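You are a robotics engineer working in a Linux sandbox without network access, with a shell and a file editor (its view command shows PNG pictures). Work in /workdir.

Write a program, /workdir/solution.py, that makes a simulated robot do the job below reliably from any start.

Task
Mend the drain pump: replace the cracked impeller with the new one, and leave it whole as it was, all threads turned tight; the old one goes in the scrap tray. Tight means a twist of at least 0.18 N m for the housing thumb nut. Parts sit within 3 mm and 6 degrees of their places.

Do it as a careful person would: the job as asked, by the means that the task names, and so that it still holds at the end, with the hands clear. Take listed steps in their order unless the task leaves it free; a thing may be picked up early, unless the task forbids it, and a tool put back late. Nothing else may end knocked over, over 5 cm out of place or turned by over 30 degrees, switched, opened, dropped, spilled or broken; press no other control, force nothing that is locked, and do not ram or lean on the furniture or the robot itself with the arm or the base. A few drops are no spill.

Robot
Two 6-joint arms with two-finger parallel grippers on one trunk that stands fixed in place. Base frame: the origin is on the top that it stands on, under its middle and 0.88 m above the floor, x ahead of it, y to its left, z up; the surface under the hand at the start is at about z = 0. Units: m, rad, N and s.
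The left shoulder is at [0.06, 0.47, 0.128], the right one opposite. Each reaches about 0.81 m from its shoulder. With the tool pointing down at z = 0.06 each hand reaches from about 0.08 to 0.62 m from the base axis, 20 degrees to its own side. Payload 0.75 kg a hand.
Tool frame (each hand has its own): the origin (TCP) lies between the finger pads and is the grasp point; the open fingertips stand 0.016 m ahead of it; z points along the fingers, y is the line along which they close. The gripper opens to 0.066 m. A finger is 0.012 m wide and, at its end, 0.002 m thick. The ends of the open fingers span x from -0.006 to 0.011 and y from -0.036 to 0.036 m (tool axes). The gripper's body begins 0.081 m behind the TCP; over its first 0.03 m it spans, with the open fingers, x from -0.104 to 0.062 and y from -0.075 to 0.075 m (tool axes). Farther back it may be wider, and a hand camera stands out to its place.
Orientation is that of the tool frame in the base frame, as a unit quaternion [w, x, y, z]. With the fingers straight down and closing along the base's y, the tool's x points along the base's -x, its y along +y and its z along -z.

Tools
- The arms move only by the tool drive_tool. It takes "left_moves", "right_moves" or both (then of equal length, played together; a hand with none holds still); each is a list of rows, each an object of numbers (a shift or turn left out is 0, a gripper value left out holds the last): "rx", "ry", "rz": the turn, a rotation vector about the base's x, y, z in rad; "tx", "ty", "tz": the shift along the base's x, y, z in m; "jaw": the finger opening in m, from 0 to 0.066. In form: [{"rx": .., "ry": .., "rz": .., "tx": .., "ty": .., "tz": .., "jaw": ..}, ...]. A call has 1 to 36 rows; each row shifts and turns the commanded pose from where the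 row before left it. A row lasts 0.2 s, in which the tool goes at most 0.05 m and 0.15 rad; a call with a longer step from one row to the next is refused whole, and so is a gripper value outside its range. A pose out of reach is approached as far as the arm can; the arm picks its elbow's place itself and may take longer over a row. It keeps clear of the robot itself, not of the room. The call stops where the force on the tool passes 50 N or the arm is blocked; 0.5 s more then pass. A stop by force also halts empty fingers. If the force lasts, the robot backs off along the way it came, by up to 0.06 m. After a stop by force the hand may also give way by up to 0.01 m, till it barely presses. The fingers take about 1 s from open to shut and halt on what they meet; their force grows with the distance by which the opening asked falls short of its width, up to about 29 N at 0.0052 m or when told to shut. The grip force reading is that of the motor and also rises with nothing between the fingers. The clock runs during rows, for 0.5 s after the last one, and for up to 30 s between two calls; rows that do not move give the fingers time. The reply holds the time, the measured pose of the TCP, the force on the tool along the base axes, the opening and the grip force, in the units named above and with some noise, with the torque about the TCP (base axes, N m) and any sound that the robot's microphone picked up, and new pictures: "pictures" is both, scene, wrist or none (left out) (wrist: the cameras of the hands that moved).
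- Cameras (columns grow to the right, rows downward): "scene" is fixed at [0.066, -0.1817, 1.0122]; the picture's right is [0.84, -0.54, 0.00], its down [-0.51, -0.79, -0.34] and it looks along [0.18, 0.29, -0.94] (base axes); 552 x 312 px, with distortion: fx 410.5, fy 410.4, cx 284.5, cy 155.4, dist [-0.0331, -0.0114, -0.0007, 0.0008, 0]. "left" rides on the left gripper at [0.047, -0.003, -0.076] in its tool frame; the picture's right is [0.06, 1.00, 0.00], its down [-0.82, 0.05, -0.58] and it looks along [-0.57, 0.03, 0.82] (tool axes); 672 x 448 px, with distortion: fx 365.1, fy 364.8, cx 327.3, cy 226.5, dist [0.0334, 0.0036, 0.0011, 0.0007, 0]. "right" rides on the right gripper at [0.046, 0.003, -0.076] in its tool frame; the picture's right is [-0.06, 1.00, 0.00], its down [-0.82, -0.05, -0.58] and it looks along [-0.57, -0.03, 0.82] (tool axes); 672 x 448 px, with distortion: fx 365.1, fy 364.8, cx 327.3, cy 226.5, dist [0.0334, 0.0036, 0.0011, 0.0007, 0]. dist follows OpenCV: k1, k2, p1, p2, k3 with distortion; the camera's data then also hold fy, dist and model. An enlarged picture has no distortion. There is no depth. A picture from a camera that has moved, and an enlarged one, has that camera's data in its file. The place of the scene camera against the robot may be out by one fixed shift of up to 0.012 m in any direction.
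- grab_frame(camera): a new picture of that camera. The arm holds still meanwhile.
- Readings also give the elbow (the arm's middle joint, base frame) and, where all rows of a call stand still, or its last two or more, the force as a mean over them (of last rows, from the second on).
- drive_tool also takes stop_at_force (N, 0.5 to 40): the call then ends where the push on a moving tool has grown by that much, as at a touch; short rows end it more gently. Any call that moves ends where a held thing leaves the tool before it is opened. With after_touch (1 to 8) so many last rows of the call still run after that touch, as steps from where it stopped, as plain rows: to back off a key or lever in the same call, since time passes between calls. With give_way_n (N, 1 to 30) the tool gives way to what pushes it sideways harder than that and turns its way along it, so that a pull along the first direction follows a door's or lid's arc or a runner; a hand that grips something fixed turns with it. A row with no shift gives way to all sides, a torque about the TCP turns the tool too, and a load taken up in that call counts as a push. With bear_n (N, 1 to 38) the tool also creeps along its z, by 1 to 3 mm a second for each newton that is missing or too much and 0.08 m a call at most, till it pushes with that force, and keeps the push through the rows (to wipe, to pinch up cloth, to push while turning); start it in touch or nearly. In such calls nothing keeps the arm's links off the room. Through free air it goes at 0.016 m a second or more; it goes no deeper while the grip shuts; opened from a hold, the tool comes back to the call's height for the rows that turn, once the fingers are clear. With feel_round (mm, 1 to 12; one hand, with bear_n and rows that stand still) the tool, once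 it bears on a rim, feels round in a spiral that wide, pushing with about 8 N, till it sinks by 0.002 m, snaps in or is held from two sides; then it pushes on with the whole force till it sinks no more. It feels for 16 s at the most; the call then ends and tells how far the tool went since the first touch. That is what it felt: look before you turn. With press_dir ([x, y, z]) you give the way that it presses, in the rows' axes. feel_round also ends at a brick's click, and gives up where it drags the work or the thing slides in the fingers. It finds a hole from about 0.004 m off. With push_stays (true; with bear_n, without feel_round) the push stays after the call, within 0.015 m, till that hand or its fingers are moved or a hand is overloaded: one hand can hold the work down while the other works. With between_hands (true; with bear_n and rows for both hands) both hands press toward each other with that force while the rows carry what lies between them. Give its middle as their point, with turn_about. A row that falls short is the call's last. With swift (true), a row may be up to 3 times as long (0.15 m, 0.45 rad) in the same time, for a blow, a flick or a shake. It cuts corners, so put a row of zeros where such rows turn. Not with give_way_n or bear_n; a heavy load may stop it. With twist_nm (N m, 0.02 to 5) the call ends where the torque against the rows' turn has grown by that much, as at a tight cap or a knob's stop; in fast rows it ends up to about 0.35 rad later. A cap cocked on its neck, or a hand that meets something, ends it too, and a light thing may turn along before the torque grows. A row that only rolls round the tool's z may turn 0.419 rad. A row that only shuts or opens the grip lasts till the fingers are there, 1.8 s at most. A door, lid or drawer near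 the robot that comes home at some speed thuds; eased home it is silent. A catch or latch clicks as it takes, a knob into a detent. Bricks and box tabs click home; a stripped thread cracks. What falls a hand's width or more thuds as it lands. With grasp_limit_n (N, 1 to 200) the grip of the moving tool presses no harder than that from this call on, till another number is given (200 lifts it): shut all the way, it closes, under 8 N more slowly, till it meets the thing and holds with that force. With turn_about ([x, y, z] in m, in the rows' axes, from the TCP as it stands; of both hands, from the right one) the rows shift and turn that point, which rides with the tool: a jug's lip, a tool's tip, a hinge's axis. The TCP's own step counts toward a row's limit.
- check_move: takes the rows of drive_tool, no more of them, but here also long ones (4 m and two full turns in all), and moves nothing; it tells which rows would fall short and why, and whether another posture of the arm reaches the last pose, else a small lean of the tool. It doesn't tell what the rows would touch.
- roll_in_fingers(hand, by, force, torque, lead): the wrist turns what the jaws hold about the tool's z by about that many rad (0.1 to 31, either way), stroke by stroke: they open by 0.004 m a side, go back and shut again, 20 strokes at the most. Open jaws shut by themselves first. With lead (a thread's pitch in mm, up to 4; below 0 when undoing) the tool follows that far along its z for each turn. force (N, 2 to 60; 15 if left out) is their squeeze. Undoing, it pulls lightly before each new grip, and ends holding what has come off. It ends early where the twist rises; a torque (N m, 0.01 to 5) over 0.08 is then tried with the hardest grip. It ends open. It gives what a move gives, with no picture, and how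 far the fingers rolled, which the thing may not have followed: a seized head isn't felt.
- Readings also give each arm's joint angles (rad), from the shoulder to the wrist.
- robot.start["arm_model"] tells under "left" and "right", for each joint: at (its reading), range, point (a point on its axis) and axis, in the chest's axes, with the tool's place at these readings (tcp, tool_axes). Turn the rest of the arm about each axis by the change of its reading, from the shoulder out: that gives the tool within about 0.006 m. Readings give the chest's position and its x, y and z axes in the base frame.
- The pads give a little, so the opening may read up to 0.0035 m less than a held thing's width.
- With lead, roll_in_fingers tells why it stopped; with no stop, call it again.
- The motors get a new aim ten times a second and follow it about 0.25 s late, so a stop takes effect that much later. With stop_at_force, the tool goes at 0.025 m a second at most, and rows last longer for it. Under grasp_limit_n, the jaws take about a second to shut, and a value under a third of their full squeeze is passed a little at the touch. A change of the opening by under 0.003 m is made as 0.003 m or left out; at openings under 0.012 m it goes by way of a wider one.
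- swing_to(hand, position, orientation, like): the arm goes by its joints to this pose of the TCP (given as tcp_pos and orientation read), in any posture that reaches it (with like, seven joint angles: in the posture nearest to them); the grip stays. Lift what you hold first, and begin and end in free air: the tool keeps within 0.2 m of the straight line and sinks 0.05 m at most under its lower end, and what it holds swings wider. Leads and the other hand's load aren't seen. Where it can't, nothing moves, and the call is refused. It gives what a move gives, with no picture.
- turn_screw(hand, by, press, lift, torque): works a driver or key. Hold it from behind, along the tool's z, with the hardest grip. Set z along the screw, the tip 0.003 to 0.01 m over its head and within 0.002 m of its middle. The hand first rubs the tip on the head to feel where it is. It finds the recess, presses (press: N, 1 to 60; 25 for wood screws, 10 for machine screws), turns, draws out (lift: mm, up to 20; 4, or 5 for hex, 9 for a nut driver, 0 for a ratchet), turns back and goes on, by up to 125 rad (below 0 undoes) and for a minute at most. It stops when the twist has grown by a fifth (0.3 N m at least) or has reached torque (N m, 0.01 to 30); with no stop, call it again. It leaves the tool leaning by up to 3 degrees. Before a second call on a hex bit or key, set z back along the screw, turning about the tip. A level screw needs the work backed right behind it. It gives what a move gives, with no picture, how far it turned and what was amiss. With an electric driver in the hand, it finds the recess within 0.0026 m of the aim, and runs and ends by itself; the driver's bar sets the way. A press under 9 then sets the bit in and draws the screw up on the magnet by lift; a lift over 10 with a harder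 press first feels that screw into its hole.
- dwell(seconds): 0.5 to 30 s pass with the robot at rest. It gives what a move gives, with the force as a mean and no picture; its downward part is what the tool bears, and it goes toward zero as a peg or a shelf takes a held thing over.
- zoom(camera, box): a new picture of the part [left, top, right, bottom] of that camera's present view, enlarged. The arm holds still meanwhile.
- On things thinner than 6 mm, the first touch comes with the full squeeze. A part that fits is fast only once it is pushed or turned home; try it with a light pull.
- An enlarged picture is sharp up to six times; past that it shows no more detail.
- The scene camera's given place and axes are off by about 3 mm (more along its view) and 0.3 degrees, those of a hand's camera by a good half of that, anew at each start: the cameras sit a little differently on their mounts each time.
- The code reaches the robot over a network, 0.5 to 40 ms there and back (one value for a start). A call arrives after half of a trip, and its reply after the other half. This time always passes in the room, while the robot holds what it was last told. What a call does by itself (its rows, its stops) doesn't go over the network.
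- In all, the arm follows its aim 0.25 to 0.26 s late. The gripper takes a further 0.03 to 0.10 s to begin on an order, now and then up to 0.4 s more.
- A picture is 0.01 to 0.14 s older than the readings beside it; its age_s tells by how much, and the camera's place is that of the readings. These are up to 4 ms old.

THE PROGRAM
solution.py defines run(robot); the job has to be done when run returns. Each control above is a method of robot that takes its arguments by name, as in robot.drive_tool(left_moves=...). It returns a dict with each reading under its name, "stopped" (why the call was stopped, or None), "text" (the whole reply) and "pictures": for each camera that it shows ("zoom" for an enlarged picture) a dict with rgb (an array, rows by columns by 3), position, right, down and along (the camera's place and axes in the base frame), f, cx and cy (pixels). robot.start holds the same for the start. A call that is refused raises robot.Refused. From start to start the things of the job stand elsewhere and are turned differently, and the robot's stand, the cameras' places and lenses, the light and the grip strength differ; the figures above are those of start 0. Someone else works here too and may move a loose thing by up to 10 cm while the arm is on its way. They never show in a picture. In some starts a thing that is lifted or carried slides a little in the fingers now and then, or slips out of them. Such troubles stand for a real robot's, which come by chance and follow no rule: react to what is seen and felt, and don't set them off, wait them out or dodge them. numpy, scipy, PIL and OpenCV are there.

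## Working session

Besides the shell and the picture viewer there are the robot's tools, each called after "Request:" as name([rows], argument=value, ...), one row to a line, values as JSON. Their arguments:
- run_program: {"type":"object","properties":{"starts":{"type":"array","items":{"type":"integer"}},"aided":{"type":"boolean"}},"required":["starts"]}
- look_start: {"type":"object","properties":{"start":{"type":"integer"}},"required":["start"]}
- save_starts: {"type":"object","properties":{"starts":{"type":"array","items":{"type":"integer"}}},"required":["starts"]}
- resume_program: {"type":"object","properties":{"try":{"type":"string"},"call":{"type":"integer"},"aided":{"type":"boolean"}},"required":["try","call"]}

Start 0 reads:
time: 0.0
left_tcp_pos: [0.2995, 0.1897, 0.3051]
left_orientation: [-0.007, 0.002, 1.0, 0.008]
left_ft_force: [-0.3, 0.3, -0.5]
left_wrist_torque: [-0.01, -0.02, 0.02]
left_gripper_width: 0.0659
left_grasp_force: 0.0
left_joint angles: [0.864, 0.084, 0.0, 1.208, 0.0, 1.873, 0.86]
left_elbow: [0.1149, 0.4061, 0.4219]
right_tcp_pos: [0.2746, -0.0864, 0.3043]
right_orientation: [-0.006, -0.004, 1.0, -0.01]
right_ft_force: [0.0, 0.9, 0.6]
right_wrist_torque: [0.01, -0.01, 0.01]
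right_gripper_width: 0.0659
right_grasp_force: 0.1
right_joint angles: [1.059, 0.391, 0.0, 0.763, 0.002, 2.011, 1.051]
right_elbow: [0.143, -0.3219, 0.3829]
chest position: [-0.0, -0.0, 0.1279]
chest axes: [[1.0, 0.0, 0.0], [0.0, 1.0, 0.0], [0.0, 0.0, 1.0]]
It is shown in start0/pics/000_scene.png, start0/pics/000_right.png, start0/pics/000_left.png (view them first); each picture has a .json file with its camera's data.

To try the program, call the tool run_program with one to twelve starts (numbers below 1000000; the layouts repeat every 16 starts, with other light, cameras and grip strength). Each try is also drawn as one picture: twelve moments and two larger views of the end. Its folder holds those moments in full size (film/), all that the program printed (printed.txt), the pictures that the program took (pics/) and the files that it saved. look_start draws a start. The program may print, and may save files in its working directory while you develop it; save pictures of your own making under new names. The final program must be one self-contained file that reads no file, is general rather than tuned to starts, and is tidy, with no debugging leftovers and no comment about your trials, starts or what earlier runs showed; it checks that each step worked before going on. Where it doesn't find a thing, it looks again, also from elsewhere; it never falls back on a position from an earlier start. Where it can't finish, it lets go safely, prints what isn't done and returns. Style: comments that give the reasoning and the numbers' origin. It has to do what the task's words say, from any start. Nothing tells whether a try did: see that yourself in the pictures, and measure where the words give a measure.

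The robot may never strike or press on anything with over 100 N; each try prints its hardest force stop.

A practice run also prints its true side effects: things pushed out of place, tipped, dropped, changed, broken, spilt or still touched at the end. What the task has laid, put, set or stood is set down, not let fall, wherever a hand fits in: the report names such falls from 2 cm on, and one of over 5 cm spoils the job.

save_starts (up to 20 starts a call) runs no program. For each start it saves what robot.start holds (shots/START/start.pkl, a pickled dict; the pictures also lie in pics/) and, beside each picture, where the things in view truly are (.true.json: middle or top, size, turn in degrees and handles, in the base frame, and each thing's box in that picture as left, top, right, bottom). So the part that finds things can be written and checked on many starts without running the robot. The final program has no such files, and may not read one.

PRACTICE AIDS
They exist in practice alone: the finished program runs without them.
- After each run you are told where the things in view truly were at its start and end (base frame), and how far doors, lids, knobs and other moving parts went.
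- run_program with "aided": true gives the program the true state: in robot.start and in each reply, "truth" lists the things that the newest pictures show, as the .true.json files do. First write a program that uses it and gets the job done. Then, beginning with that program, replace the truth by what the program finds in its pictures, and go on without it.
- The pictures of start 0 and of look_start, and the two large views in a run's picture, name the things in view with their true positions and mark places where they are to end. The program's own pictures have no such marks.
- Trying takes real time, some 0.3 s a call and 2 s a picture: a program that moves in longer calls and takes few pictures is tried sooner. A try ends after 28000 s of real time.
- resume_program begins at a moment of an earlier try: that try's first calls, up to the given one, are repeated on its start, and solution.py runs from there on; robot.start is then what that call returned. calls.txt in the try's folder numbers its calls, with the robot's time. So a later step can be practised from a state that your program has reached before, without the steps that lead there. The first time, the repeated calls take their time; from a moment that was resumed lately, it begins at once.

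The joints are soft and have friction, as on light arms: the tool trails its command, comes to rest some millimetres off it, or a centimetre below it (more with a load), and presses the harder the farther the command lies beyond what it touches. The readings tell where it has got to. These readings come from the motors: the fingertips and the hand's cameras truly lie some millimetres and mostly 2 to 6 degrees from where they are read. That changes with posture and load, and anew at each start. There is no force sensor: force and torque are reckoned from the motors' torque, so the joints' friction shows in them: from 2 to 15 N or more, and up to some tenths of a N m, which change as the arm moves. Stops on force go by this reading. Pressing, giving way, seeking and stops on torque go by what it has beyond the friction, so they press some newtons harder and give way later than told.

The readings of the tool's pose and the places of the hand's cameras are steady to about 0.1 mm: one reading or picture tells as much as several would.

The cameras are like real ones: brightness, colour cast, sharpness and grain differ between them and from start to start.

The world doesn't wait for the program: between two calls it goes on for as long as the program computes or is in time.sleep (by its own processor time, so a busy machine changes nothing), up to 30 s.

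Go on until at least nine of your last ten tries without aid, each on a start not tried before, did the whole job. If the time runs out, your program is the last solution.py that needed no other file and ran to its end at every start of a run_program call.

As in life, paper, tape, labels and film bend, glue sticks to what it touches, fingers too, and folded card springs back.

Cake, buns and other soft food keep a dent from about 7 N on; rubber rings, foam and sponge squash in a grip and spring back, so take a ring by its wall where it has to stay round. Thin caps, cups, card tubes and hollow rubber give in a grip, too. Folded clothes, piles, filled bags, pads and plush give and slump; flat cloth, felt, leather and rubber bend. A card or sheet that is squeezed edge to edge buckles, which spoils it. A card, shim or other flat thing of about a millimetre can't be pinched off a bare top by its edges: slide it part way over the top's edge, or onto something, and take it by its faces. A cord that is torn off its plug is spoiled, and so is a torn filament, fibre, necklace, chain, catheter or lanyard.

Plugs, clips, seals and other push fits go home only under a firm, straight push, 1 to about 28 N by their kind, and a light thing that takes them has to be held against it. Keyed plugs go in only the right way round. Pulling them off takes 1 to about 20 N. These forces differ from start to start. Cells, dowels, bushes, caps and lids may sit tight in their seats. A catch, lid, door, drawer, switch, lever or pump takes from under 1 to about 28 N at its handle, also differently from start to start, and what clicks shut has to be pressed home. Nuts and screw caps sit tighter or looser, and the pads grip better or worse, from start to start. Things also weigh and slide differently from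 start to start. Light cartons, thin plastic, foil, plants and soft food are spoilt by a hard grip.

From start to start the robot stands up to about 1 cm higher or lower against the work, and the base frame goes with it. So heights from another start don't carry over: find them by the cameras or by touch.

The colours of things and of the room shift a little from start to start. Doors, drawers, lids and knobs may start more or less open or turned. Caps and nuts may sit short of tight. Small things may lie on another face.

```bash
cd /workdir && ls -laR . | head -50 && cat start0/pics/*.json
```

```text
.:
total 16
drwxr-xr-x  4 agent agent 4096 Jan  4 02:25 .
drwxr-xr-x 22 root  root  4096 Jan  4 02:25 ..
drwxr-xr-x  2 agent agent 4096 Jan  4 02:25 pics
drwxr-xr-x  3 agent agent 4096 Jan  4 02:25 start0

./pics:
total 8
drwxr-xr-x 2 agent agent 4096 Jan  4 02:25 .
drwxr-xr-x 4 agent agent 4096 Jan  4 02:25 ..

./start0:
total 12
drwxr-xr-x 3 agent agent 4096 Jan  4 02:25 .
drwxr-xr-x 4 agent agent 4096 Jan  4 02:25 ..
drwxr-xr-x 2 agent agent 4096 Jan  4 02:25 pics

./start0/pics:
total 1088
drwxr-xr-x 2 agent agent   4096 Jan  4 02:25 .
drwxr-xr-x 3 agent agent   4096 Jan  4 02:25 ..
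-rw-r--r-- 1 agent agent    275 Jan  1  1970 000_left.json
-rw-r--r-- 1 agent agent 359525 Jan  1  1970 000_left.png
-rw-r--r-- 1 agent agent    277 Jan  1  1970 000_right.json
-rw-r--r-- 1 agent agent 426435 Jan  1  1970 000_right.png
-rw-r--r-- 1 agent agent    278 Jan  1  1970 000_scene.json
-rw-r--r-- 1 agent agent 300397 Jan  1  1970 000_scene.png
{"position": [0.2538, 0.1852, 0.3812], "right": [-0.0566, 0.9983, 0.0161], "down": [0.8244, 0.0377, 0.5647], "along": [0.5632, 0.0452, -0.8251], "f": 365.1, "cx": 327.3, "cy": 226.5, "fy": 364.8, "dist": [0.0334, 0.0036, 0.0011, 0.0007, 0], "model": "radial", "age_s": 0.134}{"position": [0.2283, -0.0828, 0.3801], "right": [0.0504, 0.9985, -0.0206], "down": [0.8236, -0.0299, 0.5664], "along": [0.565, -0.0455, -0.8239], "f": 365.1, "cx": 327.3, "cy": 226.5, "fy": 364.8, "dist": [0.0334, 0.0036, 0.0011, 0.0007, 0], "model": "radial", "age_s": 0.112}{"position": [0.066, -0.1817, 1.0122], "right": [0.8434, -0.5373, 0.0], "down": [-0.5054, -0.7933, -0.3394], "along": [0.1824, 0.2863, -0.9406], "f": 410.5, "cx": 284.5, "cy": 155.4, "fy": 410.4, "dist": [-0.0331, -0.0114, -0.0007, 0.0008, 0], "model": "radial", "age_s": 0.127}
```

View /workdir/start0/pics/000_scene.png

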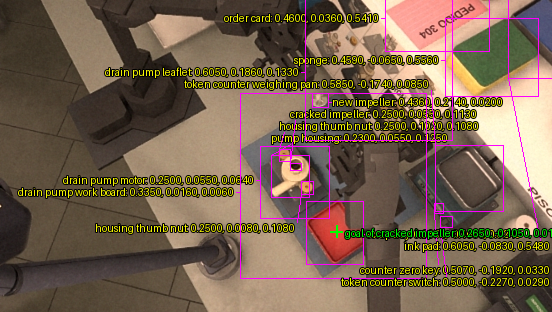

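View /workdir/start0/pics/000_right.png

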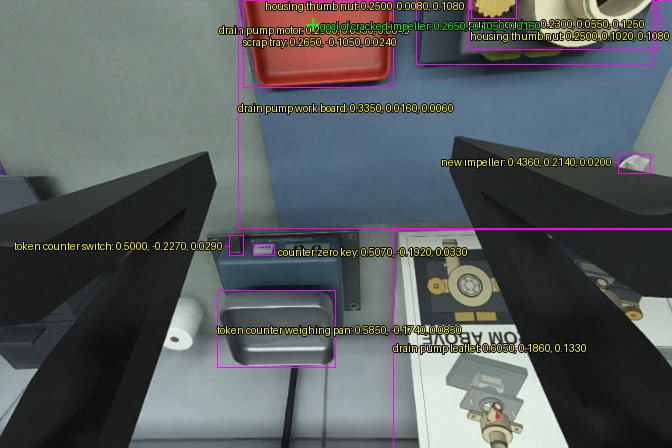

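View /workdir/start0/pics/000_left.png

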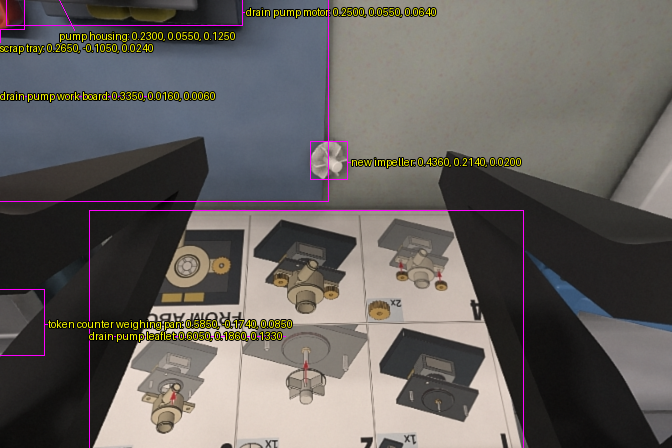

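Request:
save_starts(starts=[0,1,2,3,4,5,6,7,8,9,10,11,12,13,14,15])

```text
shots/0: start.pkl, pics/000_scene.true.json, pics/000_right.true.json, pics/000_left.true.json
shots/1: start.pkl, pics/000_scene.true.json, pics/000_right.true.json, pics/000_left.true.json
shots/2: start.pkl, pics/000_scene.true.json, pics/000_right.true.json, pics/000_left.true.json
shots/3: start.pkl, pics/000_scene.true.json, pics/000_right.true.json, pics/000_left.true.json
shots/4: start.pkl, pics/000_scene.true.json, pics/000_right.true.json, pics/000_left.true.json
shots/5: start.pkl, pics/000_scene.true.json, pics/000_right.true.json, pics/000_left.true.json
shots/6: start.pkl, pics/000_scene.true.json, pics/000_right.true.json, pics/000_left.true.json
shots/7: start.pkl, pics/000_scene.true.json, pics/000_right.true.json, pics/000_left.true.json
shots/8: start.pkl, pics/000_scene.true.json, pics/000_right.true.json, pics/000_left.true.json
shots/9: start.pkl, pics/000_scene.true.json, pics/000_right.true.json, pics/000_left.true.json
shots/10: start.pkl, pics/000_scene.true.json, pics/000_right.true.json, pics/000_left.true.json
shots/11: start.pkl, pics/000_scene.true.json, pics/000_right.true.json, pics/000_left.true.json
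shots/12: start.pkl, pics/000_scene.true.json, pics/000_right.true.json, pics/000_left.true.json
shots/13: start.pkl, pics/000_scene.true.json, pics/000_right.true.json, pics/000_left.true.json
shots/14: start.pkl, pics/000_scene.true.json, pics/000_right.true.json, pics/000_left.true.json
shots/15: start.pkl, pics/000_scene.true.json, pics/000_right.true.json, pics/000_left.true.json
```

Request:
look_start(start=1)

```text
time: 0.0
left_tcp_pos: [0.302, 0.1853, 0.3]
left_orientation: [-0.007, 0.002, 1.0, 0.009]
left_ft_force: [0.1, 0.4, 0.3]
left_wrist_torque: [0.01, 0.01, 0.02]
left_gripper_width: 0.066
left_grasp_force: 0.1
left_joint angles: [0.866, 0.098, 0.0, 1.206, 0.0, 1.859, 0.862]
left_elbow: [0.1169, 0.402, 0.4209]
right_tcp_pos: [0.2745, -0.0866, 0.2995]
right_orientation: [-0.005, -0.004, 1.0, -0.009]
right_ft_force: [0.3, 0.3, -0.6]
right_wrist_torque: [-0.04, 0.0, -0.02]
right_gripper_width: 0.066
right_grasp_force: 0.1
right_joint angles: [1.061, 0.379, 0.0, 0.799, 0.002, 1.983, 1.051]
right_elbow: [0.1411, -0.3249, 0.385]
chest position: [0.0001, 0.0, 0.1282]
chest axes: [[1.0, 0.0, 0.0], [0.0, 1.0, 0.0], [0.0, 0.0, 1.0]]
pictures: runs/002_start1/pics/000_scene.png, runs/002_start1/pics/000_right.png, runs/002_start1/pics/000_left.png
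```

```bash
cd /workdir && ls -R shots/0 runs; for c in scene right left; do python3 -m json.tool --compact shots/0/pics/000_$c.true.json; echo; done; python3 -c "
import pickle
d=pickle.load(open('shots/0/start.pkl','rb'))
for k,v in d.items():
    if k=='pictures':
        for c,p in v.items(): print(c,{a:(b if a!='rgb' else b.shape) for a,b in p.items()})
    else: print(k,repr(v))
"; nproc; free -g; python3 -c "import cv2,scipy,numpy;print(cv2.__version__,scipy.__version__,numpy.__version__)"; pip list 2>/dev/null
```

```text
runs:
002_start1

runs/002_start1:
pics

runs/002_start1/pics:
000_left.json
000_left.png
000_right.json
000_right.png
000_scene.json
000_scene.png

shots/0:
pics
start.pkl

shots/0/pics:
000_left.json
000_left.png
000_left.true.json
000_right.json
000_right.png
000_right.true.json
000_scene.json
000_scene.png
000_scene.true.json
{"time_s":0.0,"things":[{"name":"pump housing","centre":[0.23,0.055,0.125],"size":[0.114,0.102,0.062],"yaw":-90.0,"tilt":0,"foot_top_z":[0.094,0.156],"box":[271,155,309,197]},{"name":"new impeller","centre":[0.436,0.214,0.02],"size":[0.042,0.042,0.023],"yaw":-155.0,"tilt":29,"foot_top_z":[-0.004,0.044],"box":[312,93,328,107]},{"name":"housing thumb nut","centre":[0.25,0.102,0.108],"size":[0.025,0.025,0.014],"yaw":-90.0,"tilt":0,"foot_top_z":[0.101,0.115],"box":[279,149,290,161]},{"name":"housing thumb nut","centre":[0.25,0.008,0.108],"size":[0.025,0.025,0.014],"yaw":-90.0,"tilt":0,"foot_top_z":[0.101,0.115],"box":[301,181,313,194]},{"name":"cracked impeller","centre":[0.25,0.055,0.113],"size":[0.042,0.042,0.023],"yaw":-90.0,"tilt":0,"foot_top_z":[0.101,0.124],"box":[290,163,301,170]},{"name":"drainer scrap","top":[0.265,-0.105,0.016],"size":[0.114,0.094],"yaw":-90.0},{"name":"scrap tray","centre":[0.265,-0.105,0.024],"size":[0.12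,0.1,0.025],"yaw":-90.0,"tilt":0,"foot_top_z":[0.012,0.037],"box":[306,201,363,264]},{"name":"drain pump motor","centre":[0.25,0.055,0.064],"size":[0.15,0.11,0.104],"yaw":-90.0,"tilt":0,"foot_top_z":[0.012,0.116],"box":[260,146,329,218]},{"name":"sponge","centre":[0.459,-0.065,0.556],"corners":[[0.414,-0.094,0.543],[0.503,-0.097,0.557],[0.505,-0.037,0.543],[0.416,-0.034,0.543]],"top_z":0.572,"box":[445,18,538,96]},{"name":"drain pump work board","centre":[0.335,0.016,0.006],"size":[0.38,0.31,0.012],"yaw":-90.0,"tilt":0,"foot_top_z":[0.0,0.012],"box":[240,93,426,278]},{"name":"order card","centre":[0.46,0.036,0.541],"size":[0.127,0.076,0.002],"yaw":-180.0,"tilt":0,"foot_top_z":[0.539,0.543],"box":[385,-11,489,51]},{"name":"drain pump leaflet","centre":[0.605,0.186,0.133],"size":[0.42,0.193,0.265],"yaw":-90.0,"tilt":0,"foot_top_z":[0.0,0.265],"box":[305,-11,452,140]},{"name":"counter zero key","centre":[0.507,-0.192,0.033],"handles":[[0.504,-0.192,0.033]],"moves":"slides","axis":[1.0,0.0,0.0],"now":-0.0,"shut_open":[0.0,0.003],"box":[434,203,443,213]},{"name":"token counter switch","centre":[0.5,-0.227,0.029],"handles":[[0.494,-0.227,0.027]],"moves":"turns","axis":[0.0,1.0,0.0],"pivot":[0.51,-0.227,0.033],"now":-0.0,"shut_open":[0.0,40.0],"box":[440,216,452,227]},{"name":"token counter weighing pan","centre":[0.585,-0.174,0.085],"moves":"slides","axis":[0.0,0.0,-1.0],"now":0.0,"shut_open":[-0.002,0.024],"box":[435,145,503,211]},{"name":"ink pad","centre":[0.605,-0.083,0.548],"size":[0.11,0.144,0.016],"yaw":-88.0,"tilt":0,"foot_top_z":[0.54,0.556],"box":[508,-9,572,78]}]}

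{"time_s":0.0,"things":[{"name":"pump housing","centre":[0.23,0.055,0.125],"size":[0.114,0.102,0.062],"yaw":-90.0,"tilt":0,"foot_top_z":[0.094,0.156],"box":[468,-7,657,49]},{"name":"new impeller","centre":[0.436,0.214,0.02],"size":[0.042,0.042,0.023],"yaw":-155.0,"tilt":29,"foot_top_z":[-0.004,0.044],"box":[618,154,650,173]},{"name":"housing thumb nut","centre":[0.25,0.102,0.108],"size":[0.025,0.025,0.014],"yaw":-90.0,"tilt":0,"foot_top_z":[0.101,0.115],"box":[652,-8,680,1]},{"name":"housing thumb nut","centre":[0.25,0.008,0.108],"size":[0.025,0.025,0.014],"yaw":-90.0,"tilt":0,"foot_top_z":[0.101,0.115],"box":[471,-2,516,18]},{"name":"cracked impeller","centre":[0.25,0.055,0.113],"size":[0.042,0.042,0.023],"yaw":-90.0,"tilt":0,"foot_top_z":[0.101,0.124]},{"name":"drainer scrap","top":[0.265,-0.105,0.016],"size":[0.114,0.094],"yaw":-90.0},{"name":"scrap tray","centre":[0.265,-0.105,0.024],"size":[0.12,0.1,0.025],"yaw":-90.0,"tilt":0,"foot_top_z":[0.012,0.037],"box":[243,0,393,87]},{"name":"drain pump motor","centre":[0.25,0.055,0.064],"size":[0.15,0.11,0.104],"yaw":-90.0,"tilt":0,"foot_top_z":[0.012,0.116],"box":[416,-6,653,64]},{"name":"sponge","centre":[0.459,-0.065,0.556],"corners":[[0.414,-0.094,0.543],[0.503,-0.097,0.557],[0.505,-0.037,0.543],[0.416,-0.034,0.543]],"top_z":0.572},{"name":"drain pump work board","centre":[0.335,0.016,0.006],"size":[0.38,0.31,0.012],"yaw":-90.0,"tilt":0,"foot_top_z":[0.0,0.012],"box":[238,-8,680,228]},{"name":"order card","centre":[0.46,0.036,0.541],"size":[0.127,0.076,0.002],"yaw":-180.0,"tilt":0,"foot_top_z":[0.539,0.543]},{"name":"drain pump leaflet","centre":[0.605,0.186,0.133],"size":[0.42,0.193,0.265],"yaw":-90.0,"tilt":0,"foot_top_z":[0.0,0.265],"box":[393,229,681,462]},{"name":"counter zero key","centre":[0.507,-0.192,0.033],"handles":[[0.504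,-0.192,0.033]],"moves":"slides","axis":[1.0,0.0,0.0],"now":-0.0,"shut_open":[0.0,0.003],"box":[253,244,274,255]},{"name":"token counter switch","centre":[0.5,-0.227,0.029],"handles":[[0.494,-0.227,0.027]],"moves":"turns","axis":[0.0,1.0,0.0],"pivot":[0.51,-0.227,0.033],"now":-0.0,"shut_open":[0.0,40.0],"box":[229,235,243,255]},{"name":"token counter weighing pan","centre":[0.585,-0.174,0.085],"moves":"slides","axis":[0.0,0.0,-1.0],"now":0.0,"shut_open":[-0.002,0.024],"box":[217,290,335,367]},{"name":"ink pad","centre":[0.605,-0.083,0.548],"size":[0.11,0.144,0.016],"yaw":-88.0,"tilt":0,"foot_top_z":[0.54,0.556]}]}

{"time_s":0.0,"things":[{"name":"pump housing","centre":[0.23,0.055,0.125],"size":[0.114,0.102,0.062],"yaw":-90.0,"tilt":0,"foot_top_z":[0.094,0.156],"box":[59,-4,89,-1]},{"name":"new impeller","centre":[0.436,0.214,0.02],"size":[0.042,0.042,0.023],"yaw":-155.0,"tilt":29,"foot_top_z":[-0.004,0.044],"box":[310,141,347,179]},{"name":"housing thumb nut","centre":[0.25,0.102,0.108],"size":[0.025,0.025,0.014],"yaw":-90.0,"tilt":0,"foot_top_z":[0.101,0.115]},{"name":"housing thumb nut","centre":[0.25,0.008,0.108],"size":[0.025,0.025,0.014],"yaw":-90.0,"tilt":0,"foot_top_z":[0.101,0.115]},{"name":"cracked impeller","centre":[0.25,0.055,0.113],"size":[0.042,0.042,0.023],"yaw":-90.0,"tilt":0,"foot_top_z":[0.101,0.124]},{"name":"drainer scrap","top":[0.265,-0.105,0.016],"size":[0.114,0.094],"yaw":-90.0},{"name":"scrap tray","centre":[0.265,-0.105,0.024],"size":[0.12,0.1,0.025],"yaw":-90.0,"tilt":0,"foot_top_z":[0.012,0.037],"box":[-24,-7,24,29]},{"name":"drain pump motor","centre":[0.25,0.055,0.064],"size":[0.15,0.11,0.104],"yaw":-90.0,"tilt":0,"foot_top_z":[0.012,0.116],"box":[6,-6,242,25]},{"name":"sponge","centre":[0.459,-0.065,0.556],"corners":[[0.414,-0.094,0.543],[0.503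,-0.097,0.557],[0.505,-0.037,0.543],[0.416,-0.034,0.543]],"top_z":0.572},{"name":"drain pump work board","centre":[0.335,0.016,0.006],"size":[0.38,0.31,0.012],"yaw":-90.0,"tilt":0,"foot_top_z":[0.0,0.012],"box":[-24,-7,328,201]},{"name":"order card","centre":[0.46,0.036,0.541],"size":[0.127,0.076,0.002],"yaw":-180.0,"tilt":0,"foot_top_z":[0.539,0.543]},{"name":"drain pump leaflet","centre":[0.605,0.186,0.133],"size":[0.42,0.193,0.265],"yaw":-90.0,"tilt":0,"foot_top_z":[0.0,0.265],"box":[89,210,523,457]},{"name":"counter zero key","centre":[0.507,-0.192,0.033],"handles":[[0.504,-0.192,0.033]],"moves":"slides","axis":[1.0,0.0,0.0],"now":-0.0,"shut_open":[0.0,0.003]},{"name":"token counter switch","centre":[0.5,-0.227,0.029],"handles":[[0.494,-0.227,0.027]],"moves":"turns","axis":[0.0,1.0,0.0],"pivot":[0.51,-0.227,0.033],"now":-0.0,"shut_open":[0.0,40.0]},{"name":"token counter weighing pan","centre":[0.585,-0.174,0.085],"moves":"slides","axis":[0.0,0.0,-1.0],"now":0.0,"shut_open":[-0.002,0.024],"box":[-21,289,44,355]},{"name":"ink pad","centre":[0.605,-0.083,0.548],"size":[0.11,0.144,0.016],"yaw":-88.0,"tilt":0,"foot_top_z":[0.54,0.556]}]}

stopped None
text 'time: 0.0\nleft_tcp_pos: [0.2995, 0.1897, 0.3051]\nleft_orientation: [-0.007, 0.002, 1.0, 0.008]\nleft_ft_force: [-0.3, 0.3, -0.5]\nleft_wrist_torque: [-0.01, -0.02, 0.02]\nleft_gripper_width: 0.0659\nleft_grasp_force: 0.0\nleft_joint angles: [0.864, 0.084, 0.0, 1.208, 0.0, 1.873, 0.86]\nleft_elbow: [0.1149, 0.4061, 0.4219]\nright_tcp_pos: [0.2746, -0.0864, 0.3043]\nright_orientation: [-0.006, -0.004, 1.0, -0.01]\nright_ft_force: [0.0, 0.9, 0.6]\nright_wrist_torque: [0.01, -0.01, 0.01]\nright_gripper_width: 0.0659\nright_grasp_force: 0.1\nright_joint angles: [1.059, 0.391, 0.0, 0.763, 0.002, 2.011, 1.051]\nright_elbow: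 [0.143, -0.3219, 0.3829]\nchest position: [-0.0, -0.0, 0.1279]\nchest axes: [[1.0, 0.0, 0.0], [0.0, 1.0, 0.0], [0.0, 0.0, 1.0]]'
time 0.0
left_tcp_pos [0.2995, 0.1897, 0.3051]
left_orientation [-0.007, 0.002, 1.0, 0.008]
left_ft_force [-0.3, 0.3, -0.5]
left_wrist_torque [-0.01, -0.02, 0.02]
left_gripper_width 0.0659
left_grasp_force 0.0
left_joint angles [0.864, 0.084, 0.0, 1.208, 0.0, 1.873, 0.86]
left_elbow [0.1149, 0.4061, 0.4219]
right_tcp_pos [0.2746, -0.0864, 0.3043]
right_orientation [-0.006, -0.004, 1.0, -0.01]
right_ft_force [0.0, 0.9, 0.6]
right_wrist_torque [0.01, -0.01, 0.01]
right_gripper_width 0.0659
right_grasp_force 0.1
right_joint angles [1.059, 0.391, 0.0, 0.763, 0.002, 2.011, 1.051]
right_elbow [0.143, -0.3219, 0.3829]
chest position [-0.0, -0.0, 0.1279]
chest axes [[1.0, 0.0, 0.0], [0.0, 1.0, 0.0], [0.0, 0.0, 1.0]]
scene {'position': array([ 0.066 , -0.1817,  1.0122]), 'right': array([ 0.8434, -0.5373,  0.    ]), 'down': array([-0.5054, -0.7933, -0.3394]), 'along': array([ 0.1824,  0.2863, -0.9406]), 'f': 410.5, 'cx': 284.5, 'cy': 155.4, 'fy': 410.4, 'dist': array([-0.0331, -0.0114, -0.0007,  0.0008,  0.    ]), 'model': 'radial', 'age_s': 0.127, 'rgb': (312, 552, 3)}
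right {'position': array([ 0.2283, -0.0828,  0.3801]), 'right': array([ 0.0504,  0.9985, -0.0206]), 'down': array([ 0.8236, -0.0299,  0.5664]), 'along': array([ 0.565 , -0.0455, -0.8239]), 'f': 365.1, 'cx': 327.3, 'cy': 226.5, 'fy': 364.8, 'dist': array([0.0334, 0.0036, 0.0011, 0.0007, 0.    ]), 'model': 'radial', 'age_s': 0.112, 'rgb': (448, 672, 3)}
left {'position': array([0.2538, 0.1852, 0.3812]), 'right': array([-0.0566,  0.9983,  0.0161]), 'down': array([0.8244, 0.0377, 0.5647]), 'along': array([ 0.5632,  0.0452, -0.8251]), 'f': 365.1, 'cx': 327.3, 'cy': 226.5, 'fy': 364.8, 'dist': array([0.0334, 0.0036, 0.0011, 0.0007, 0.    ]), 'model': 'radial', 'age_s': 0.134, 'rgb': (448, 672, 3)}
arm_model {'left': {'at': [0.86376, 0.08378, 0.00017, 1.20742, 0.00017, 1.87204, 0.85957], 'range': [[-3.05433, 3.05433], [-1.81514, 1.22173], [0.0, 0.0], [0.03491, 3.10669], [-3.05433, 3.05433], [-1.8326, 2.19911], [-3.05433, 3.05433]], 'point': [[0.06, 0.47, -0.048], [0.06, 0.47, 0.0], [0.06, 0.47, 0.0], [0.1148, 0.4058, 0.294], [0.2397, 0.2596, 0.3492], [0.3021, 0.1866, 0.3768], [0.3007, 0.1883, 0.2721]], 'axis': [[0.0, 0.0, -1.0], [0.7603, 0.6495, 0.0], [0.0, 0.0, 0.0], [0.7603, 0.6495, 0.0], [-0.6243, 0.7308, -0.276], [0.7604, 0.6495, -0.0001], [0.0142, -0.0164, 0.9998]], 'slides': [False, False, False, False, False, False, False], 'tcp': [0.2994, 0.1898, 0.1771], 'tool_axes': [[-0.9999, 0.0034, 0.0134], [0.0036, 0.9999, 0.0163], [-0.0134, 0.0164, -0.9998]]}, 'right': {'at': [1.05976, 0.39165, 0.0, 0.76271, 0.00157, 2.00975, 1.05086], 'range': [[-3.05433, 3.05433], [-1.81514, 1.22173], [0.0, 0.0], [0.03491, 3.10669], [-3.05433, 3.05433], [-1.8326, 2.19911], [-3.05433, 3.05433]], 'point': [[0.06, -0.47, -0.048], [0.06, -0.47, 0.0], [0.06, -0.47, 0.0], [0.1429, -0.3221, 0.2546], [0.2324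, -0.1626, 0.3355], [0.2771, -0.0828, 0.376], [0.2758, -0.0848, 0.2712]], 'axis': [[0.0, 0.0, 1.0], [-0.8723, 0.4891, 0.0], [0.0, 0.0, 0.0], [-0.8723, 0.4891, 0.0], [0.4472, 0.7977, 0.4046], [-0.8726, 0.4885, 0.0014], [-0.0122, -0.0189, -0.9997]], 'slides': [False, False, False, False, False, False, False], 'tcp': [0.2747, -0.0866, 0.1763], 'tool_axes': [[-0.9999, -0.0086, 0.0116], [-0.0088, 0.9998, -0.0188], [-0.0114, -0.0189, -0.9998]]}}
2
               total        used        free      shared  buff/cache   available
Mem:               3           0           3           0           0           3
Swap:              0           0           0
4.12.0 1.16.1 2.3.5
```

View /workdir/runs/002_start1/pics/000_scene.png

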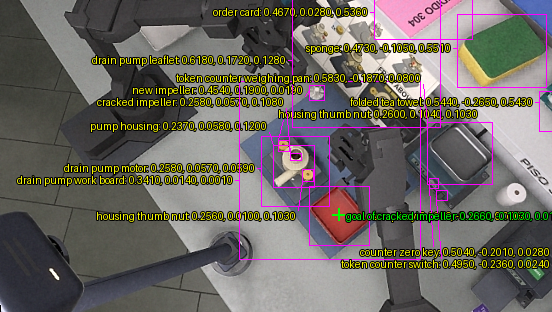

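```bash
cd /workdir && cat > tab.py <<'E'
import json,sys,glob
for s in map(int,sys.argv[1:]):
    t=json.load(open(f'shots/{s}/pics/000_scene.true.json'))['things']
    print('---',s)
    for x in t:
        if any(k in x['name'] for k in ['pump','impeller','nut','scrap tray']):
            print('  ',x['name'].ljust(24),x.get('centre'),x.get('size'),x.get('yaw'),x.get('tilt'),x.get('foot_top_z'))
    print('   others',[(x['name'],x.get('centre')) for x in t if not any(k in x['name'] for k in ['pump','impeller','nut','scrap'])])
E
python3 tab.py $(seq 0 15)
python3 -c "
import cv2,numpy as np
ims=[cv2.imread(f'shots/{s}/pics/000_scene.png') for s in range(16)]
ims=[cv2.resize(i[50:300,200:450],None,fx=1.6,fy=1.6,interpolation=cv2.INTER_CUBIC) for i in ims]
cv2.imwrite('pics/all_scene.png',np.vstack([np.hstack(ims[i*4:i*4+4]) for i in range(4)]))
"
```

```text
--- 0
   pump housing             [0.23, 0.055, 0.125] [0.114, 0.102, 0.062] -90.0 0 [0.094, 0.156]
   new impeller             [0.436, 0.214, 0.02] [0.042, 0.042, 0.023] -155.0 29 [-0.004, 0.044]
   housing thumb nut        [0.25, 0.102, 0.108] [0.025, 0.025, 0.014] -90.0 0 [0.101, 0.115]
   housing thumb nut        [0.25, 0.008, 0.108] [0.025, 0.025, 0.014] -90.0 0 [0.101, 0.115]
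   cracked impeller         [0.25, 0.055, 0.113] [0.042, 0.042, 0.023] -90.0 0 [0.101, 0.124]
   scrap tray               [0.265, -0.105, 0.024] [0.12, 0.1, 0.025] -90.0 0 [0.012, 0.037]
   drain pump motor         [0.25, 0.055, 0.064] [0.15, 0.11, 0.104] -90.0 0 [0.012, 0.116]
   drain pump work board    [0.335, 0.016, 0.006] [0.38, 0.31, 0.012] -90.0 0 [0.0, 0.012]
   drain pump leaflet       [0.605, 0.186, 0.133] [0.42, 0.193, 0.265] -90.0 0 [0.0, 0.265]
   others [('sponge', [0.459, -0.065, 0.556]), ('order card', [0.46, 0.036, 0.541]), ('counter zero key', [0.507, -0.192, 0.033]), ('token counter switch', [0.5, -0.227, 0.029]), ('token counter weighing pan', [0.585, -0.174, 0.085]), ('ink pad', [0.605, -0.083, 0.548])]
--- 1
   pump housing             [0.237, 0.058, 0.12] [0.114, 0.102, 0.062] -92.0 0 [0.089, 0.151]
   new impeller             [0.454, 0.19, 0.019] [0.042, 0.042, 0.023] 131.0 0 [0.007, 0.03]
   housing thumb nut        [0.26, 0.104, 0.103] [0.025, 0.025, 0.014] -92.0 0 [0.096, 0.11]
   housing thumb nut        [0.256, 0.01, 0.103] [0.025, 0.025, 0.014] -92.0 0 [0.096, 0.11]
   cracked impeller         [0.258, 0.057, 0.108] [0.042, 0.042, 0.023] -92.0 0 [0.096, 0.119]
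   scrap tray               [0.266, -0.103, 0.02] [0.12, 0.1, 0.025] -92.0 0 [0.007, 0.032]
   drain pump motor         [0.258, 0.057, 0.059] [0.15, 0.11, 0.104] -92.0 0 [0.007, 0.111]
   drain pump work board    [0.341, 0.014, 0.001] [0.38, 0.31, 0.012] -92.0 0 [-0.005, 0.007]
   drain pump leaflet       [0.618, 0.172, 0.128] [0.42, 0.193, 0.265] -92.0 0 [-0.005, 0.26]
   others [('sponge', [0.473, -0.105, 0.551]), ('order card', [0.467, 0.028, 0.536]), ('counter zero key', [0.504, -0.201, 0.028]), ('token counter switch', [0.495, -0.236, 0.024]), ('token counter weighing pan', [0.583, -0.187, 0.08]), ('folded tea towel', [0.544, -0.265, 0.543])]
--- 2
   pump housing             [0.21, 0.079, 0.119] [0.114, 0.102, 0.062] -90.0 0 [0.088, 0.15]
   new impeller             [0.327, 0.081, 0.018] [0.042, 0.042, 0.023] -90.0 0 [0.006, 0.029]
   housing thumb nut        [0.231, 0.126, 0.102] [0.025, 0.025, 0.014] -90.0 0 [0.095, 0.109]
   housing thumb nut        [0.23, 0.032, 0.102] [0.025, 0.025, 0.014] -90.0 0 [0.095, 0.109]
   cracked impeller         [0.23, 0.079, 0.107] [0.042, 0.042, 0.023] -90.0 0 [0.095, 0.118]
   scrap tray               [0.244, -0.081, 0.019] [0.12, 0.1, 0.025] -90.0 0 [0.006, 0.031]
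   drain pump motor         [0.23, 0.079, 0.058] [0.15, 0.11, 0.104] -90.0 0 [0.006, 0.11]
   drain pump work board    [0.315, 0.038, 0.0] [0.38, 0.31, 0.012] -90.0 0 [-0.006, 0.006]
   drain pump leaflet       [0.586, 0.206, 0.127] [0.42, 0.193, 0.265] -90.0 0 [-0.006, 0.26]
   others [('sponge', [0.448, -0.05, 0.55]), ('order card', [0.44, 0.057, 0.536]), ('counter zero key', [0.485, -0.171, 0.027]), ('token counter switch', [0.478, -0.206, 0.023]), ('token counter weighing pan', [0.564, -0.153, 0.079]), ('ink pad', [0.599, -0.069, 0.542])]
--- 3
   pump housing             [0.231, 0.069, 0.12] [0.114, 0.102, 0.062] -87.0 0 [0.089, 0.151]
   new impeller             [0.28, 0.191, 0.019] [0.042, 0.042, 0.023] -46.0 0 [0.007, 0.03]
   housing thumb nut        [0.248, 0.117, 0.103] [0.025, 0.025, 0.014] -87.0 0 [0.096, 0.11]
   housing thumb nut        [0.253, 0.023, 0.103] [0.025, 0.025, 0.014] -87.0 0 [0.096, 0.11]
   cracked impeller         [0.251, 0.07, 0.108] [0.042, 0.042, 0.023] -87.0 0 [0.096, 0.119]
   scrap tray               [0.274, -0.089, 0.02] [0.12, 0.1, 0.025] -87.0 0 [0.007, 0.032]
   drain pump motor         [0.251, 0.07, 0.059] [0.15, 0.11, 0.104] -87.0 0 [0.007, 0.111]
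   drain pump work board    [0.338, 0.035, 0.001] [0.38, 0.31, 0.012] -87.0 0 [-0.005, 0.007]
   drain pump leaflet       [0.598, 0.219, 0.128] [0.42, 0.193, 0.265] -87.0 0 [-0.005, 0.261]
   others [('order card', [0.462, 0.061, 0.537]), ('sponge', [0.486, -0.037, 0.551]), ('bag of socks', [0.561, 0.242, 0.543]), ('counter zero key', [0.52, -0.164, 0.028]), ('clothes peg', [0.549, 0.091, 0.544]), ('token counter switch', [0.515, -0.199, 0.024])]
--- 4
   pump housing             [0.196, 0.082, 0.118] [0.114, 0.102, 0.062] -90.0 0 [0.087, 0.149]
   new impeller             [0.326, 0.091, 0.016] [0.042, 0.042, 0.023] -139.0 0 [0.005, 0.028]
   housing thumb nut        [0.216, 0.128, 0.101] [0.025, 0.025, 0.014] -90.0 0 [0.094, 0.108]
   housing thumb nut        [0.216, 0.034, 0.101] [0.025, 0.025, 0.014] -90.0 0 [0.094, 0.108]
   scrap tray               [0.23, -0.079, 0.017] [0.12, 0.1, 0.025] -90.0 0 [0.005, 0.03]
   drain pump motor         [0.216, 0.081, 0.057] [0.15, 0.11, 0.104] -90.0 0 [0.005, 0.109]
   drain pump work board    [0.301, 0.041, -0.001] [0.38, 0.31, 0.012] -90.0 0 [-0.007, 0.005]
   drain pump leaflet       [0.572, 0.209, 0.125] [0.42, 0.193, 0.265] -90.0 0 [-0.007, 0.258]
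   others [('sponge', [0.434, -0.059, 0.549]), ('order card', [0.426, 0.06, 0.534]), ('counter zero key', [0.471, -0.169, 0.026]), ('token counter weighing pan', [0.549, -0.151, 0.078]), ('token counter switch', [0.464, -0.203, 0.022]), ('folded tea towel', [0.514, -0.231, 0.541]), ('ink pad', [0.585, -0.066, 0.541])]
--- 5
   pump housing             [0.255, 0.011, 0.118] [0.114, 0.102, 0.062] -92.0 0 [0.087, 0.149]
   new impeller             [0.414, 0.139, 0.016] [0.042, 0.042, 0.023] 135.0 0 [0.005, 0.028]
   housing thumb nut        [0.277, 0.057, 0.101] [0.025, 0.025, 0.014] -92.0 0 [0.094, 0.108]
   housing thumb nut        [0.274, -0.037, 0.101] [0.025, 0.025, 0.014] -92.0 0 [0.094, 0.108]
   cracked impeller         [0.275, 0.01, 0.105] [0.042, 0.042, 0.023] -92.0 0 [0.094, 0.117]
   drain pump motor         [0.275, 0.01, 0.057] [0.15, 0.11, 0.104] -92.0 0 [0.005, 0.109]
   scrap tray               [0.285, -0.15, 0.017] [0.12, 0.1, 0.025] -92.0 0 [0.005, 0.03]
   drain pump work board    [0.359, -0.032, -0.001] [0.38, 0.31, 0.012] -92.0 0 [-0.007, 0.005]
   drain pump leaflet       [0.638, 0.122, 0.125] [0.42, 0.193, 0.265] -93.0 0 [-0.007, 0.258]
   others [('counter zero key', [0.524, -0.246, 0.026]), ('token counter switch', [0.516, -0.281, 0.022]), ('token counter weighing pan', [0.603, -0.23, 0.078])]
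--- 6
   pump housing             [0.253, 0.039, 0.118] [0.114, 0.102, 0.062] -87.0 0 [0.087, 0.149]
   new impeller             [0.425, 0.195, 0.017] [0.042, 0.042, 0.023] -103.0 0 [0.005, 0.028]
   housing thumb nut        [0.271, 0.087, 0.101] [0.025, 0.025, 0.014] -87.0 0 [0.094, 0.108]
   housing thumb nut        [0.275, -0.007, 0.101] [0.025, 0.025, 0.014] -87.0 0 [0.094, 0.108]
   cracked impeller         [0.273, 0.04, 0.106] [0.042, 0.042, 0.023] -87.0 0 [0.094, 0.117]
   drain pump motor         [0.273, 0.04, 0.057] [0.15, 0.11, 0.104] -87.0 0 [0.005, 0.109]
   scrap tray               [0.296, -0.119, 0.018] [0.12, 0.1, 0.025] -87.0 0 [0.005, 0.03]
   drain pump work board    [0.36, 0.004, -0.001] [0.38, 0.31, 0.012] -87.0 0 [-0.007, 0.005]
   others [('order card', [0.484, 0.031, 0.535]), ('sponge', [0.501, -0.105, 0.549]), ('counter zero key', [0.542, -0.194, 0.026]), ('clothes peg', [0.571, 0.06, 0.542]), ('bag of socks', [0.58, 0.209, 0.542]), ('token counter switch', [0.537, -0.23, 0.022]), ('clothes peg jaw', [0.588, 0.066, 0.542])]
--- 7
   pump housing             [0.258, 0.001, 0.125] [0.114, 0.102, 0.062] -89.0 0 [0.094, 0.156]
   new impeller             [0.462, 0.13, 0.023] [0.042, 0.042, 0.023] 72.0 0 [0.012, 0.035]
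   housing thumb nut        [0.277, 0.049, 0.108] [0.025, 0.025, 0.014] -89.0 0 [0.101, 0.115]
   housing thumb nut        [0.279, -0.045, 0.108] [0.025, 0.025, 0.014] -89.0 0 [0.101, 0.115]
   cracked impeller         [0.278, 0.002, 0.113] [0.042, 0.042, 0.023] -89.0 0 [0.101, 0.124]
   drain pump motor         [0.278, 0.002, 0.064] [0.15, 0.11, 0.104] -89.0 0 [0.012, 0.116]
   scrap tray               [0.297, -0.158, 0.024] [0.12, 0.1, 0.025] -89.0 0 [0.012, 0.037]
   drain pump work board    [0.364, -0.036, 0.006] [0.38, 0.31, 0.012] -89.0 0 [0.0, 0.012]
   drain pump leaflet       [0.63, 0.14, 0.133] [0.42, 0.193, 0.265] -89.0 0 [0.0, 0.265]
   others [('order card', [0.488, -0.014, 0.541]), ('counter zero key', [0.54, -0.24, 0.033]), ('token counter switch', [0.534, -0.276, 0.029]), ('bag of socks', [0.593, 0.164, 0.548]), ('token counter weighing pan', [0.618, -0.221, 0.085])]
--- 8
   pump housing             [0.253, 0.009, 0.121] [0.114, 0.102, 0.062] -92.0 0 [0.09, 0.152]
   new impeller             [0.448, 0.142, 0.02] [0.042, 0.042, 0.023] -83.0 0 [0.008, 0.031]
   housing thumb nut        [0.275, 0.055, 0.104] [0.025, 0.025, 0.014] -92.0 0 [0.097, 0.111]
   housing thumb nut        [0.271, -0.039, 0.104] [0.025, 0.025, 0.014] -92.0 0 [0.097, 0.111]
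   cracked impeller         [0.273, 0.008, 0.109] [0.042, 0.042, 0.023] -92.0 0 [0.098, 0.121]
   scrap tray               [0.282, -0.152, 0.021] [0.12, 0.1, 0.025] -92.0 0 [0.008, 0.033]
   drain pump motor         [0.273, 0.008, 0.06] [0.15, 0.11, 0.104] -92.0 0 [0.008, 0.112]
   drain pump work board    [0.357, -0.035, 0.002] [0.38, 0.31, 0.012] -92.0 0 [-0.004, 0.008]
   drain pump leaflet       [0.64, 0.145, 0.129] [0.42, 0.193, 0.265] -92.0 0 [-0.004, 0.262]
   others [('sponge', [0.482, -0.149, 0.553]), ('order card', [0.482, -0.019, 0.538]), ('bag of socks', [0.594, 0.15, 0.545]), ('counter zero key', [0.52, -0.249, 0.029]), ('clothes peg', [0.572, 0.002, 0.545]), ('token counter switch', [0.512, -0.284, 0.026])]
--- 9
   pump housing             [0.233, 0.067, 0.118] [0.114, 0.102, 0.062] -90.0 0 [0.087, 0.149]
   new impeller             [0.269, 0.194, 0.016] [0.042, 0.042, 0.023] 160.0 0 [0.005, 0.028]
   housing thumb nut        [0.253, 0.114, 0.1] [0.025, 0.025, 0.014] -90.0 0 [0.093, 0.107]
   housing thumb nut        [0.253, 0.02, 0.1] [0.025, 0.025, 0.014] -90.0 0 [0.093, 0.107]
   others [('large coin', [0.452, -0.471, 0.538]), ('large coin', [0.45, -0.439, 0.538]), ('large coin', [0.448, -0.506, 0.538]), ('large coin', [0.449, -0.405, 0.538]), ('coin dish', [0.466, -0.473, 0.539]), ('large coin', [0.456, -0.544, 0.538]), ('small coin', [0.481, -0.473, 0.538]), ('large coin', [0.486, -0.441, 0.538]), ('small coin', [0.485, -0.509, 0.538]), ('large coin', [0.483, -0.408, 0.538]), ('small coin', [0.487, -0.539, 0.538])]
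--- 10
   pump housing             [0.211, 0.053, 0.122] [0.114, 0.102, 0.062] -88.0 0 [0.091, 0.153]
   new impeller             [0.272, 0.214, 0.017] [0.042, 0.042, 0.023] -141.0 29 [-0.007, 0.042]
   housing thumb nut        [0.23, 0.1, 0.105] [0.025, 0.025, 0.014] -88.0 0 [0.098, 0.112]
   housing thumb nut        [0.233, 0.006, 0.105] [0.025, 0.025, 0.014] -88.0 0 [0.098, 0.112]
   cracked impeller         [0.231, 0.053, 0.11] [0.042, 0.042, 0.023] -88.0 0 [0.098, 0.121]
   scrap tray               [0.251, -0.106, 0.022] [0.12, 0.1, 0.025] -88.0 0 [0.009, 0.034]
   drain pump motor         [0.231, 0.053, 0.061] [0.15, 0.11, 0.104] -88.0 0 [0.009, 0.113]
   drain pump work board    [0.317, 0.016, 0.003] [0.38, 0.31, 0.012] -88.0 0 [-0.003, 0.009]
   drain pump leaflet       [0.588, 0.233, 0.13] [0.42, 0.193, 0.265] -88.0 0 [-0.003, 0.262]
   others [('sponge', [0.447, -0.059, 0.553]), ('order card', [0.442, 0.04, 0.538]), ('counter zero key', [0.495, -0.187, 0.03]), ('token counter switch', [0.489, -0.222, 0.026]), ('token counter weighing pan', [0.573, -0.166, 0.082]), ('ink pad', [0.601, -0.059, 0.545])]
--- 11
   pump housing             [0.236, 0.051, 0.116] [0.114, 0.102, 0.062] -85.0 0 [0.085, 0.147]
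   new impeller             [0.323, 0.2, 0.015] [0.042, 0.042, 0.023] 55.0 0 [0.003, 0.026]
   housing thumb nut        [0.253, 0.1, 0.099] [0.025, 0.025, 0.014] -85.0 0 [0.092, 0.106]
   housing thumb nut        [0.26, 0.006, 0.099] [0.025, 0.025, 0.014] -85.0 0 [0.092, 0.106]
   cracked impeller         [0.257, 0.053, 0.104] [0.042, 0.042, 0.023] -85.0 0 [0.092, 0.115]
   scrap tray               [0.248, -0.093, 0.016] [0.12, 0.1, 0.025] -2.0 0 [0.003, 0.028]
   drain pump motor         [0.257, 0.053, 0.055] [0.15, 0.11, 0.104] -85.0 0 [0.003, 0.107]
   drain pump work board    [0.345, 0.02, -0.003] [0.38, 0.31, 0.012] -85.0 0 [-0.009, 0.003]
   drain pump leaflet       [0.6, 0.211, 0.124] [0.42, 0.193, 0.265] -85.0 0 [-0.009, 0.257]
   others [('order card', [0.468, 0.05, 0.533]), ('bag of socks', [0.562, 0.233, 0.539]), ('counter zero key', [0.532, -0.174, 0.024]), ('token counter switch', [0.528, -0.209, 0.021]), ('token counter weighing pan', [0.609, -0.15, 0.077]), ('peg tray', [0.62, 0.087, 0.546])]
--- 12
   pump housing             [0.248, 0.046, 0.118] [0.114, 0.102, 0.062] -94.0 0 [0.087, 0.149]
   new impeller             [0.444, 0.207, 0.004] [0.042, 0.042, 0.023] 71.0 0 [-0.007, 0.016]
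   housing thumb nut        [0.272, 0.091, 0.101] [0.025, 0.025, 0.014] -94.0 0 [0.094, 0.108]
   housing thumb nut        [0.265, -0.002, 0.101] [0.025, 0.025, 0.014] -94.0 0 [0.094, 0.108]
   cracked impeller         [0.268, 0.044, 0.106] [0.042, 0.042, 0.023] -94.0 0 [0.094, 0.117]
   drain pump motor         [0.268, 0.044, 0.057] [0.15, 0.11, 0.104] -94.0 0 [0.005, 0.109]
   scrap tray               [0.271, -0.116, 0.017] [0.12, 0.1, 0.025] -94.0 0 [0.005, 0.03]
   drain pump work board    [0.35, -0.002, -0.001] [0.38, 0.31, 0.012] -94.0 0 [-0.007, 0.005]
   drain pump leaflet       [0.634, 0.139, 0.126] [0.42, 0.193, 0.265] -93.0 0 [-0.007, 0.258]
   others [('counter zero key', [0.506, -0.222, 0.026]), ('token counter weighing pan', [0.585, -0.21, 0.078]), ('folded tea towel', [0.545, -0.287, 0.541])]
--- 13
   pump housing             [0.229, 0.024, 0.121] [0.114, 0.102, 0.062] -95.0 0 [0.09, 0.152]
   new impeller             [0.385, 0.152, 0.019] [0.042, 0.042, 0.023] 73.0 0 [0.008, 0.031]
   housing thumb nut        [0.253, 0.069, 0.103] [0.025, 0.025, 0.014] -95.0 0 [0.096, 0.11]
   housing thumb nut        [0.245, -0.025, 0.103] [0.025, 0.025, 0.014] -95.0 0 [0.096, 0.11]
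   cracked impeller         [0.249, 0.022, 0.108] [0.042, 0.042, 0.023] -95.0 0 [0.097, 0.12]
   drain pump motor         [0.249, 0.022, 0.06] [0.15, 0.11, 0.104] -95.0 0 [0.008, 0.112]
   scrap tray               [0.251, -0.139, 0.02] [0.12, 0.1, 0.025] -95.0 0 [0.008, 0.033]
   drain pump work board    [0.33, -0.025, 0.002] [0.38, 0.31, 0.012] -95.0 0 [-0.004, 0.008]
   drain pump leaflet       [0.62, 0.13, 0.128] [0.42, 0.193, 0.265] -96.0 0 [-0.004, 0.261]
   others [('order card', [0.457, -0.015, 0.537]), ('counter zero key', [0.484, -0.246, 0.029]), ('token counter weighing pan', [0.564, -0.235, 0.081])]
--- 14
   pump housing             [0.227, 0.032, 0.121] [0.114, 0.102, 0.062] -93.0 0 [0.09, 0.152]
   new impeller             [0.356, -0.007, 0.02] [0.042, 0.042, 0.023] 100.0 0 [0.008, 0.031]
   housing thumb nut        [0.25, 0.078, 0.104] [0.025, 0.025, 0.014] -93.0 0 [0.097, 0.111]
   housing thumb nut        [0.244, -0.016, 0.104] [0.025, 0.025, 0.014] -93.0 0 [0.097, 0.111]
   cracked impeller         [0.247, 0.031, 0.109] [0.042, 0.042, 0.023] -93.0 0 [0.097, 0.12]
   drain pump motor         [0.247, 0.031, 0.06] [0.15, 0.11, 0.104] -93.0 0 [0.008, 0.112]
   scrap tray               [0.252, -0.13, 0.021] [0.12, 0.1, 0.025] -93.0 0 [0.008, 0.033]
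   drain pump work board    [0.329, -0.014, 0.002] [0.38, 0.31, 0.012] -93.0 0 [-0.004, 0.008]
   drain pump leaflet       [0.609, 0.139, 0.129] [0.42, 0.193, 0.265] -93.0 0 [-0.004, 0.261]
   others [('order card', [0.455, -0.002, 0.537]), ('counter zero key', [0.488, -0.232, 0.029]), ('token counter switch', [0.479, -0.267, 0.025]), ('token counter weighing pan', [0.567, -0.219, 0.081]), ('bag of socks', [0.575, 0.166, 0.544]), ('peg tray', [0.612, 0.014, 0.551])]
--- 15
   pump housing             [0.233, 0.13, 0.117] [0.114, 0.102, 0.062] -88.0 0 [0.086, 0.148]
   new impeller             [0.364, 0.206, 0.016] [0.042, 0.042, 0.023] -132.0 0 [0.004, 0.027]
   housing thumb nut        [0.251, 0.178, 0.1] [0.025, 0.025, 0.014] -88.0 0 [0.093, 0.107]
   housing thumb nut        [0.255, 0.084, 0.1] [0.025, 0.025, 0.014] -88.0 0 [0.093, 0.107]
   drain pump motor         [0.253, 0.131, 0.056] [0.15, 0.11, 0.104] -88.0 0 [0.004, 0.108]
   others [('large coin', [0.471, -0.432, 0.537]), ('large coin', [0.48, -0.469, 0.537]), ('large coin', [0.473, -0.396, 0.537]), ('coin dish', [0.488, -0.398, 0.538]), ('large coin', [0.469, -0.365, 0.537]), ('small coin', [0.511, -0.463, 0.537]), ('small coin', [0.507, -0.433, 0.537]), ('small coin', [0.503, -0.397, 0.537]), ('large coin', [0.467, -0.33, 0.537]), ('large coin', [0.506, -0.366, 0.537])]
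```

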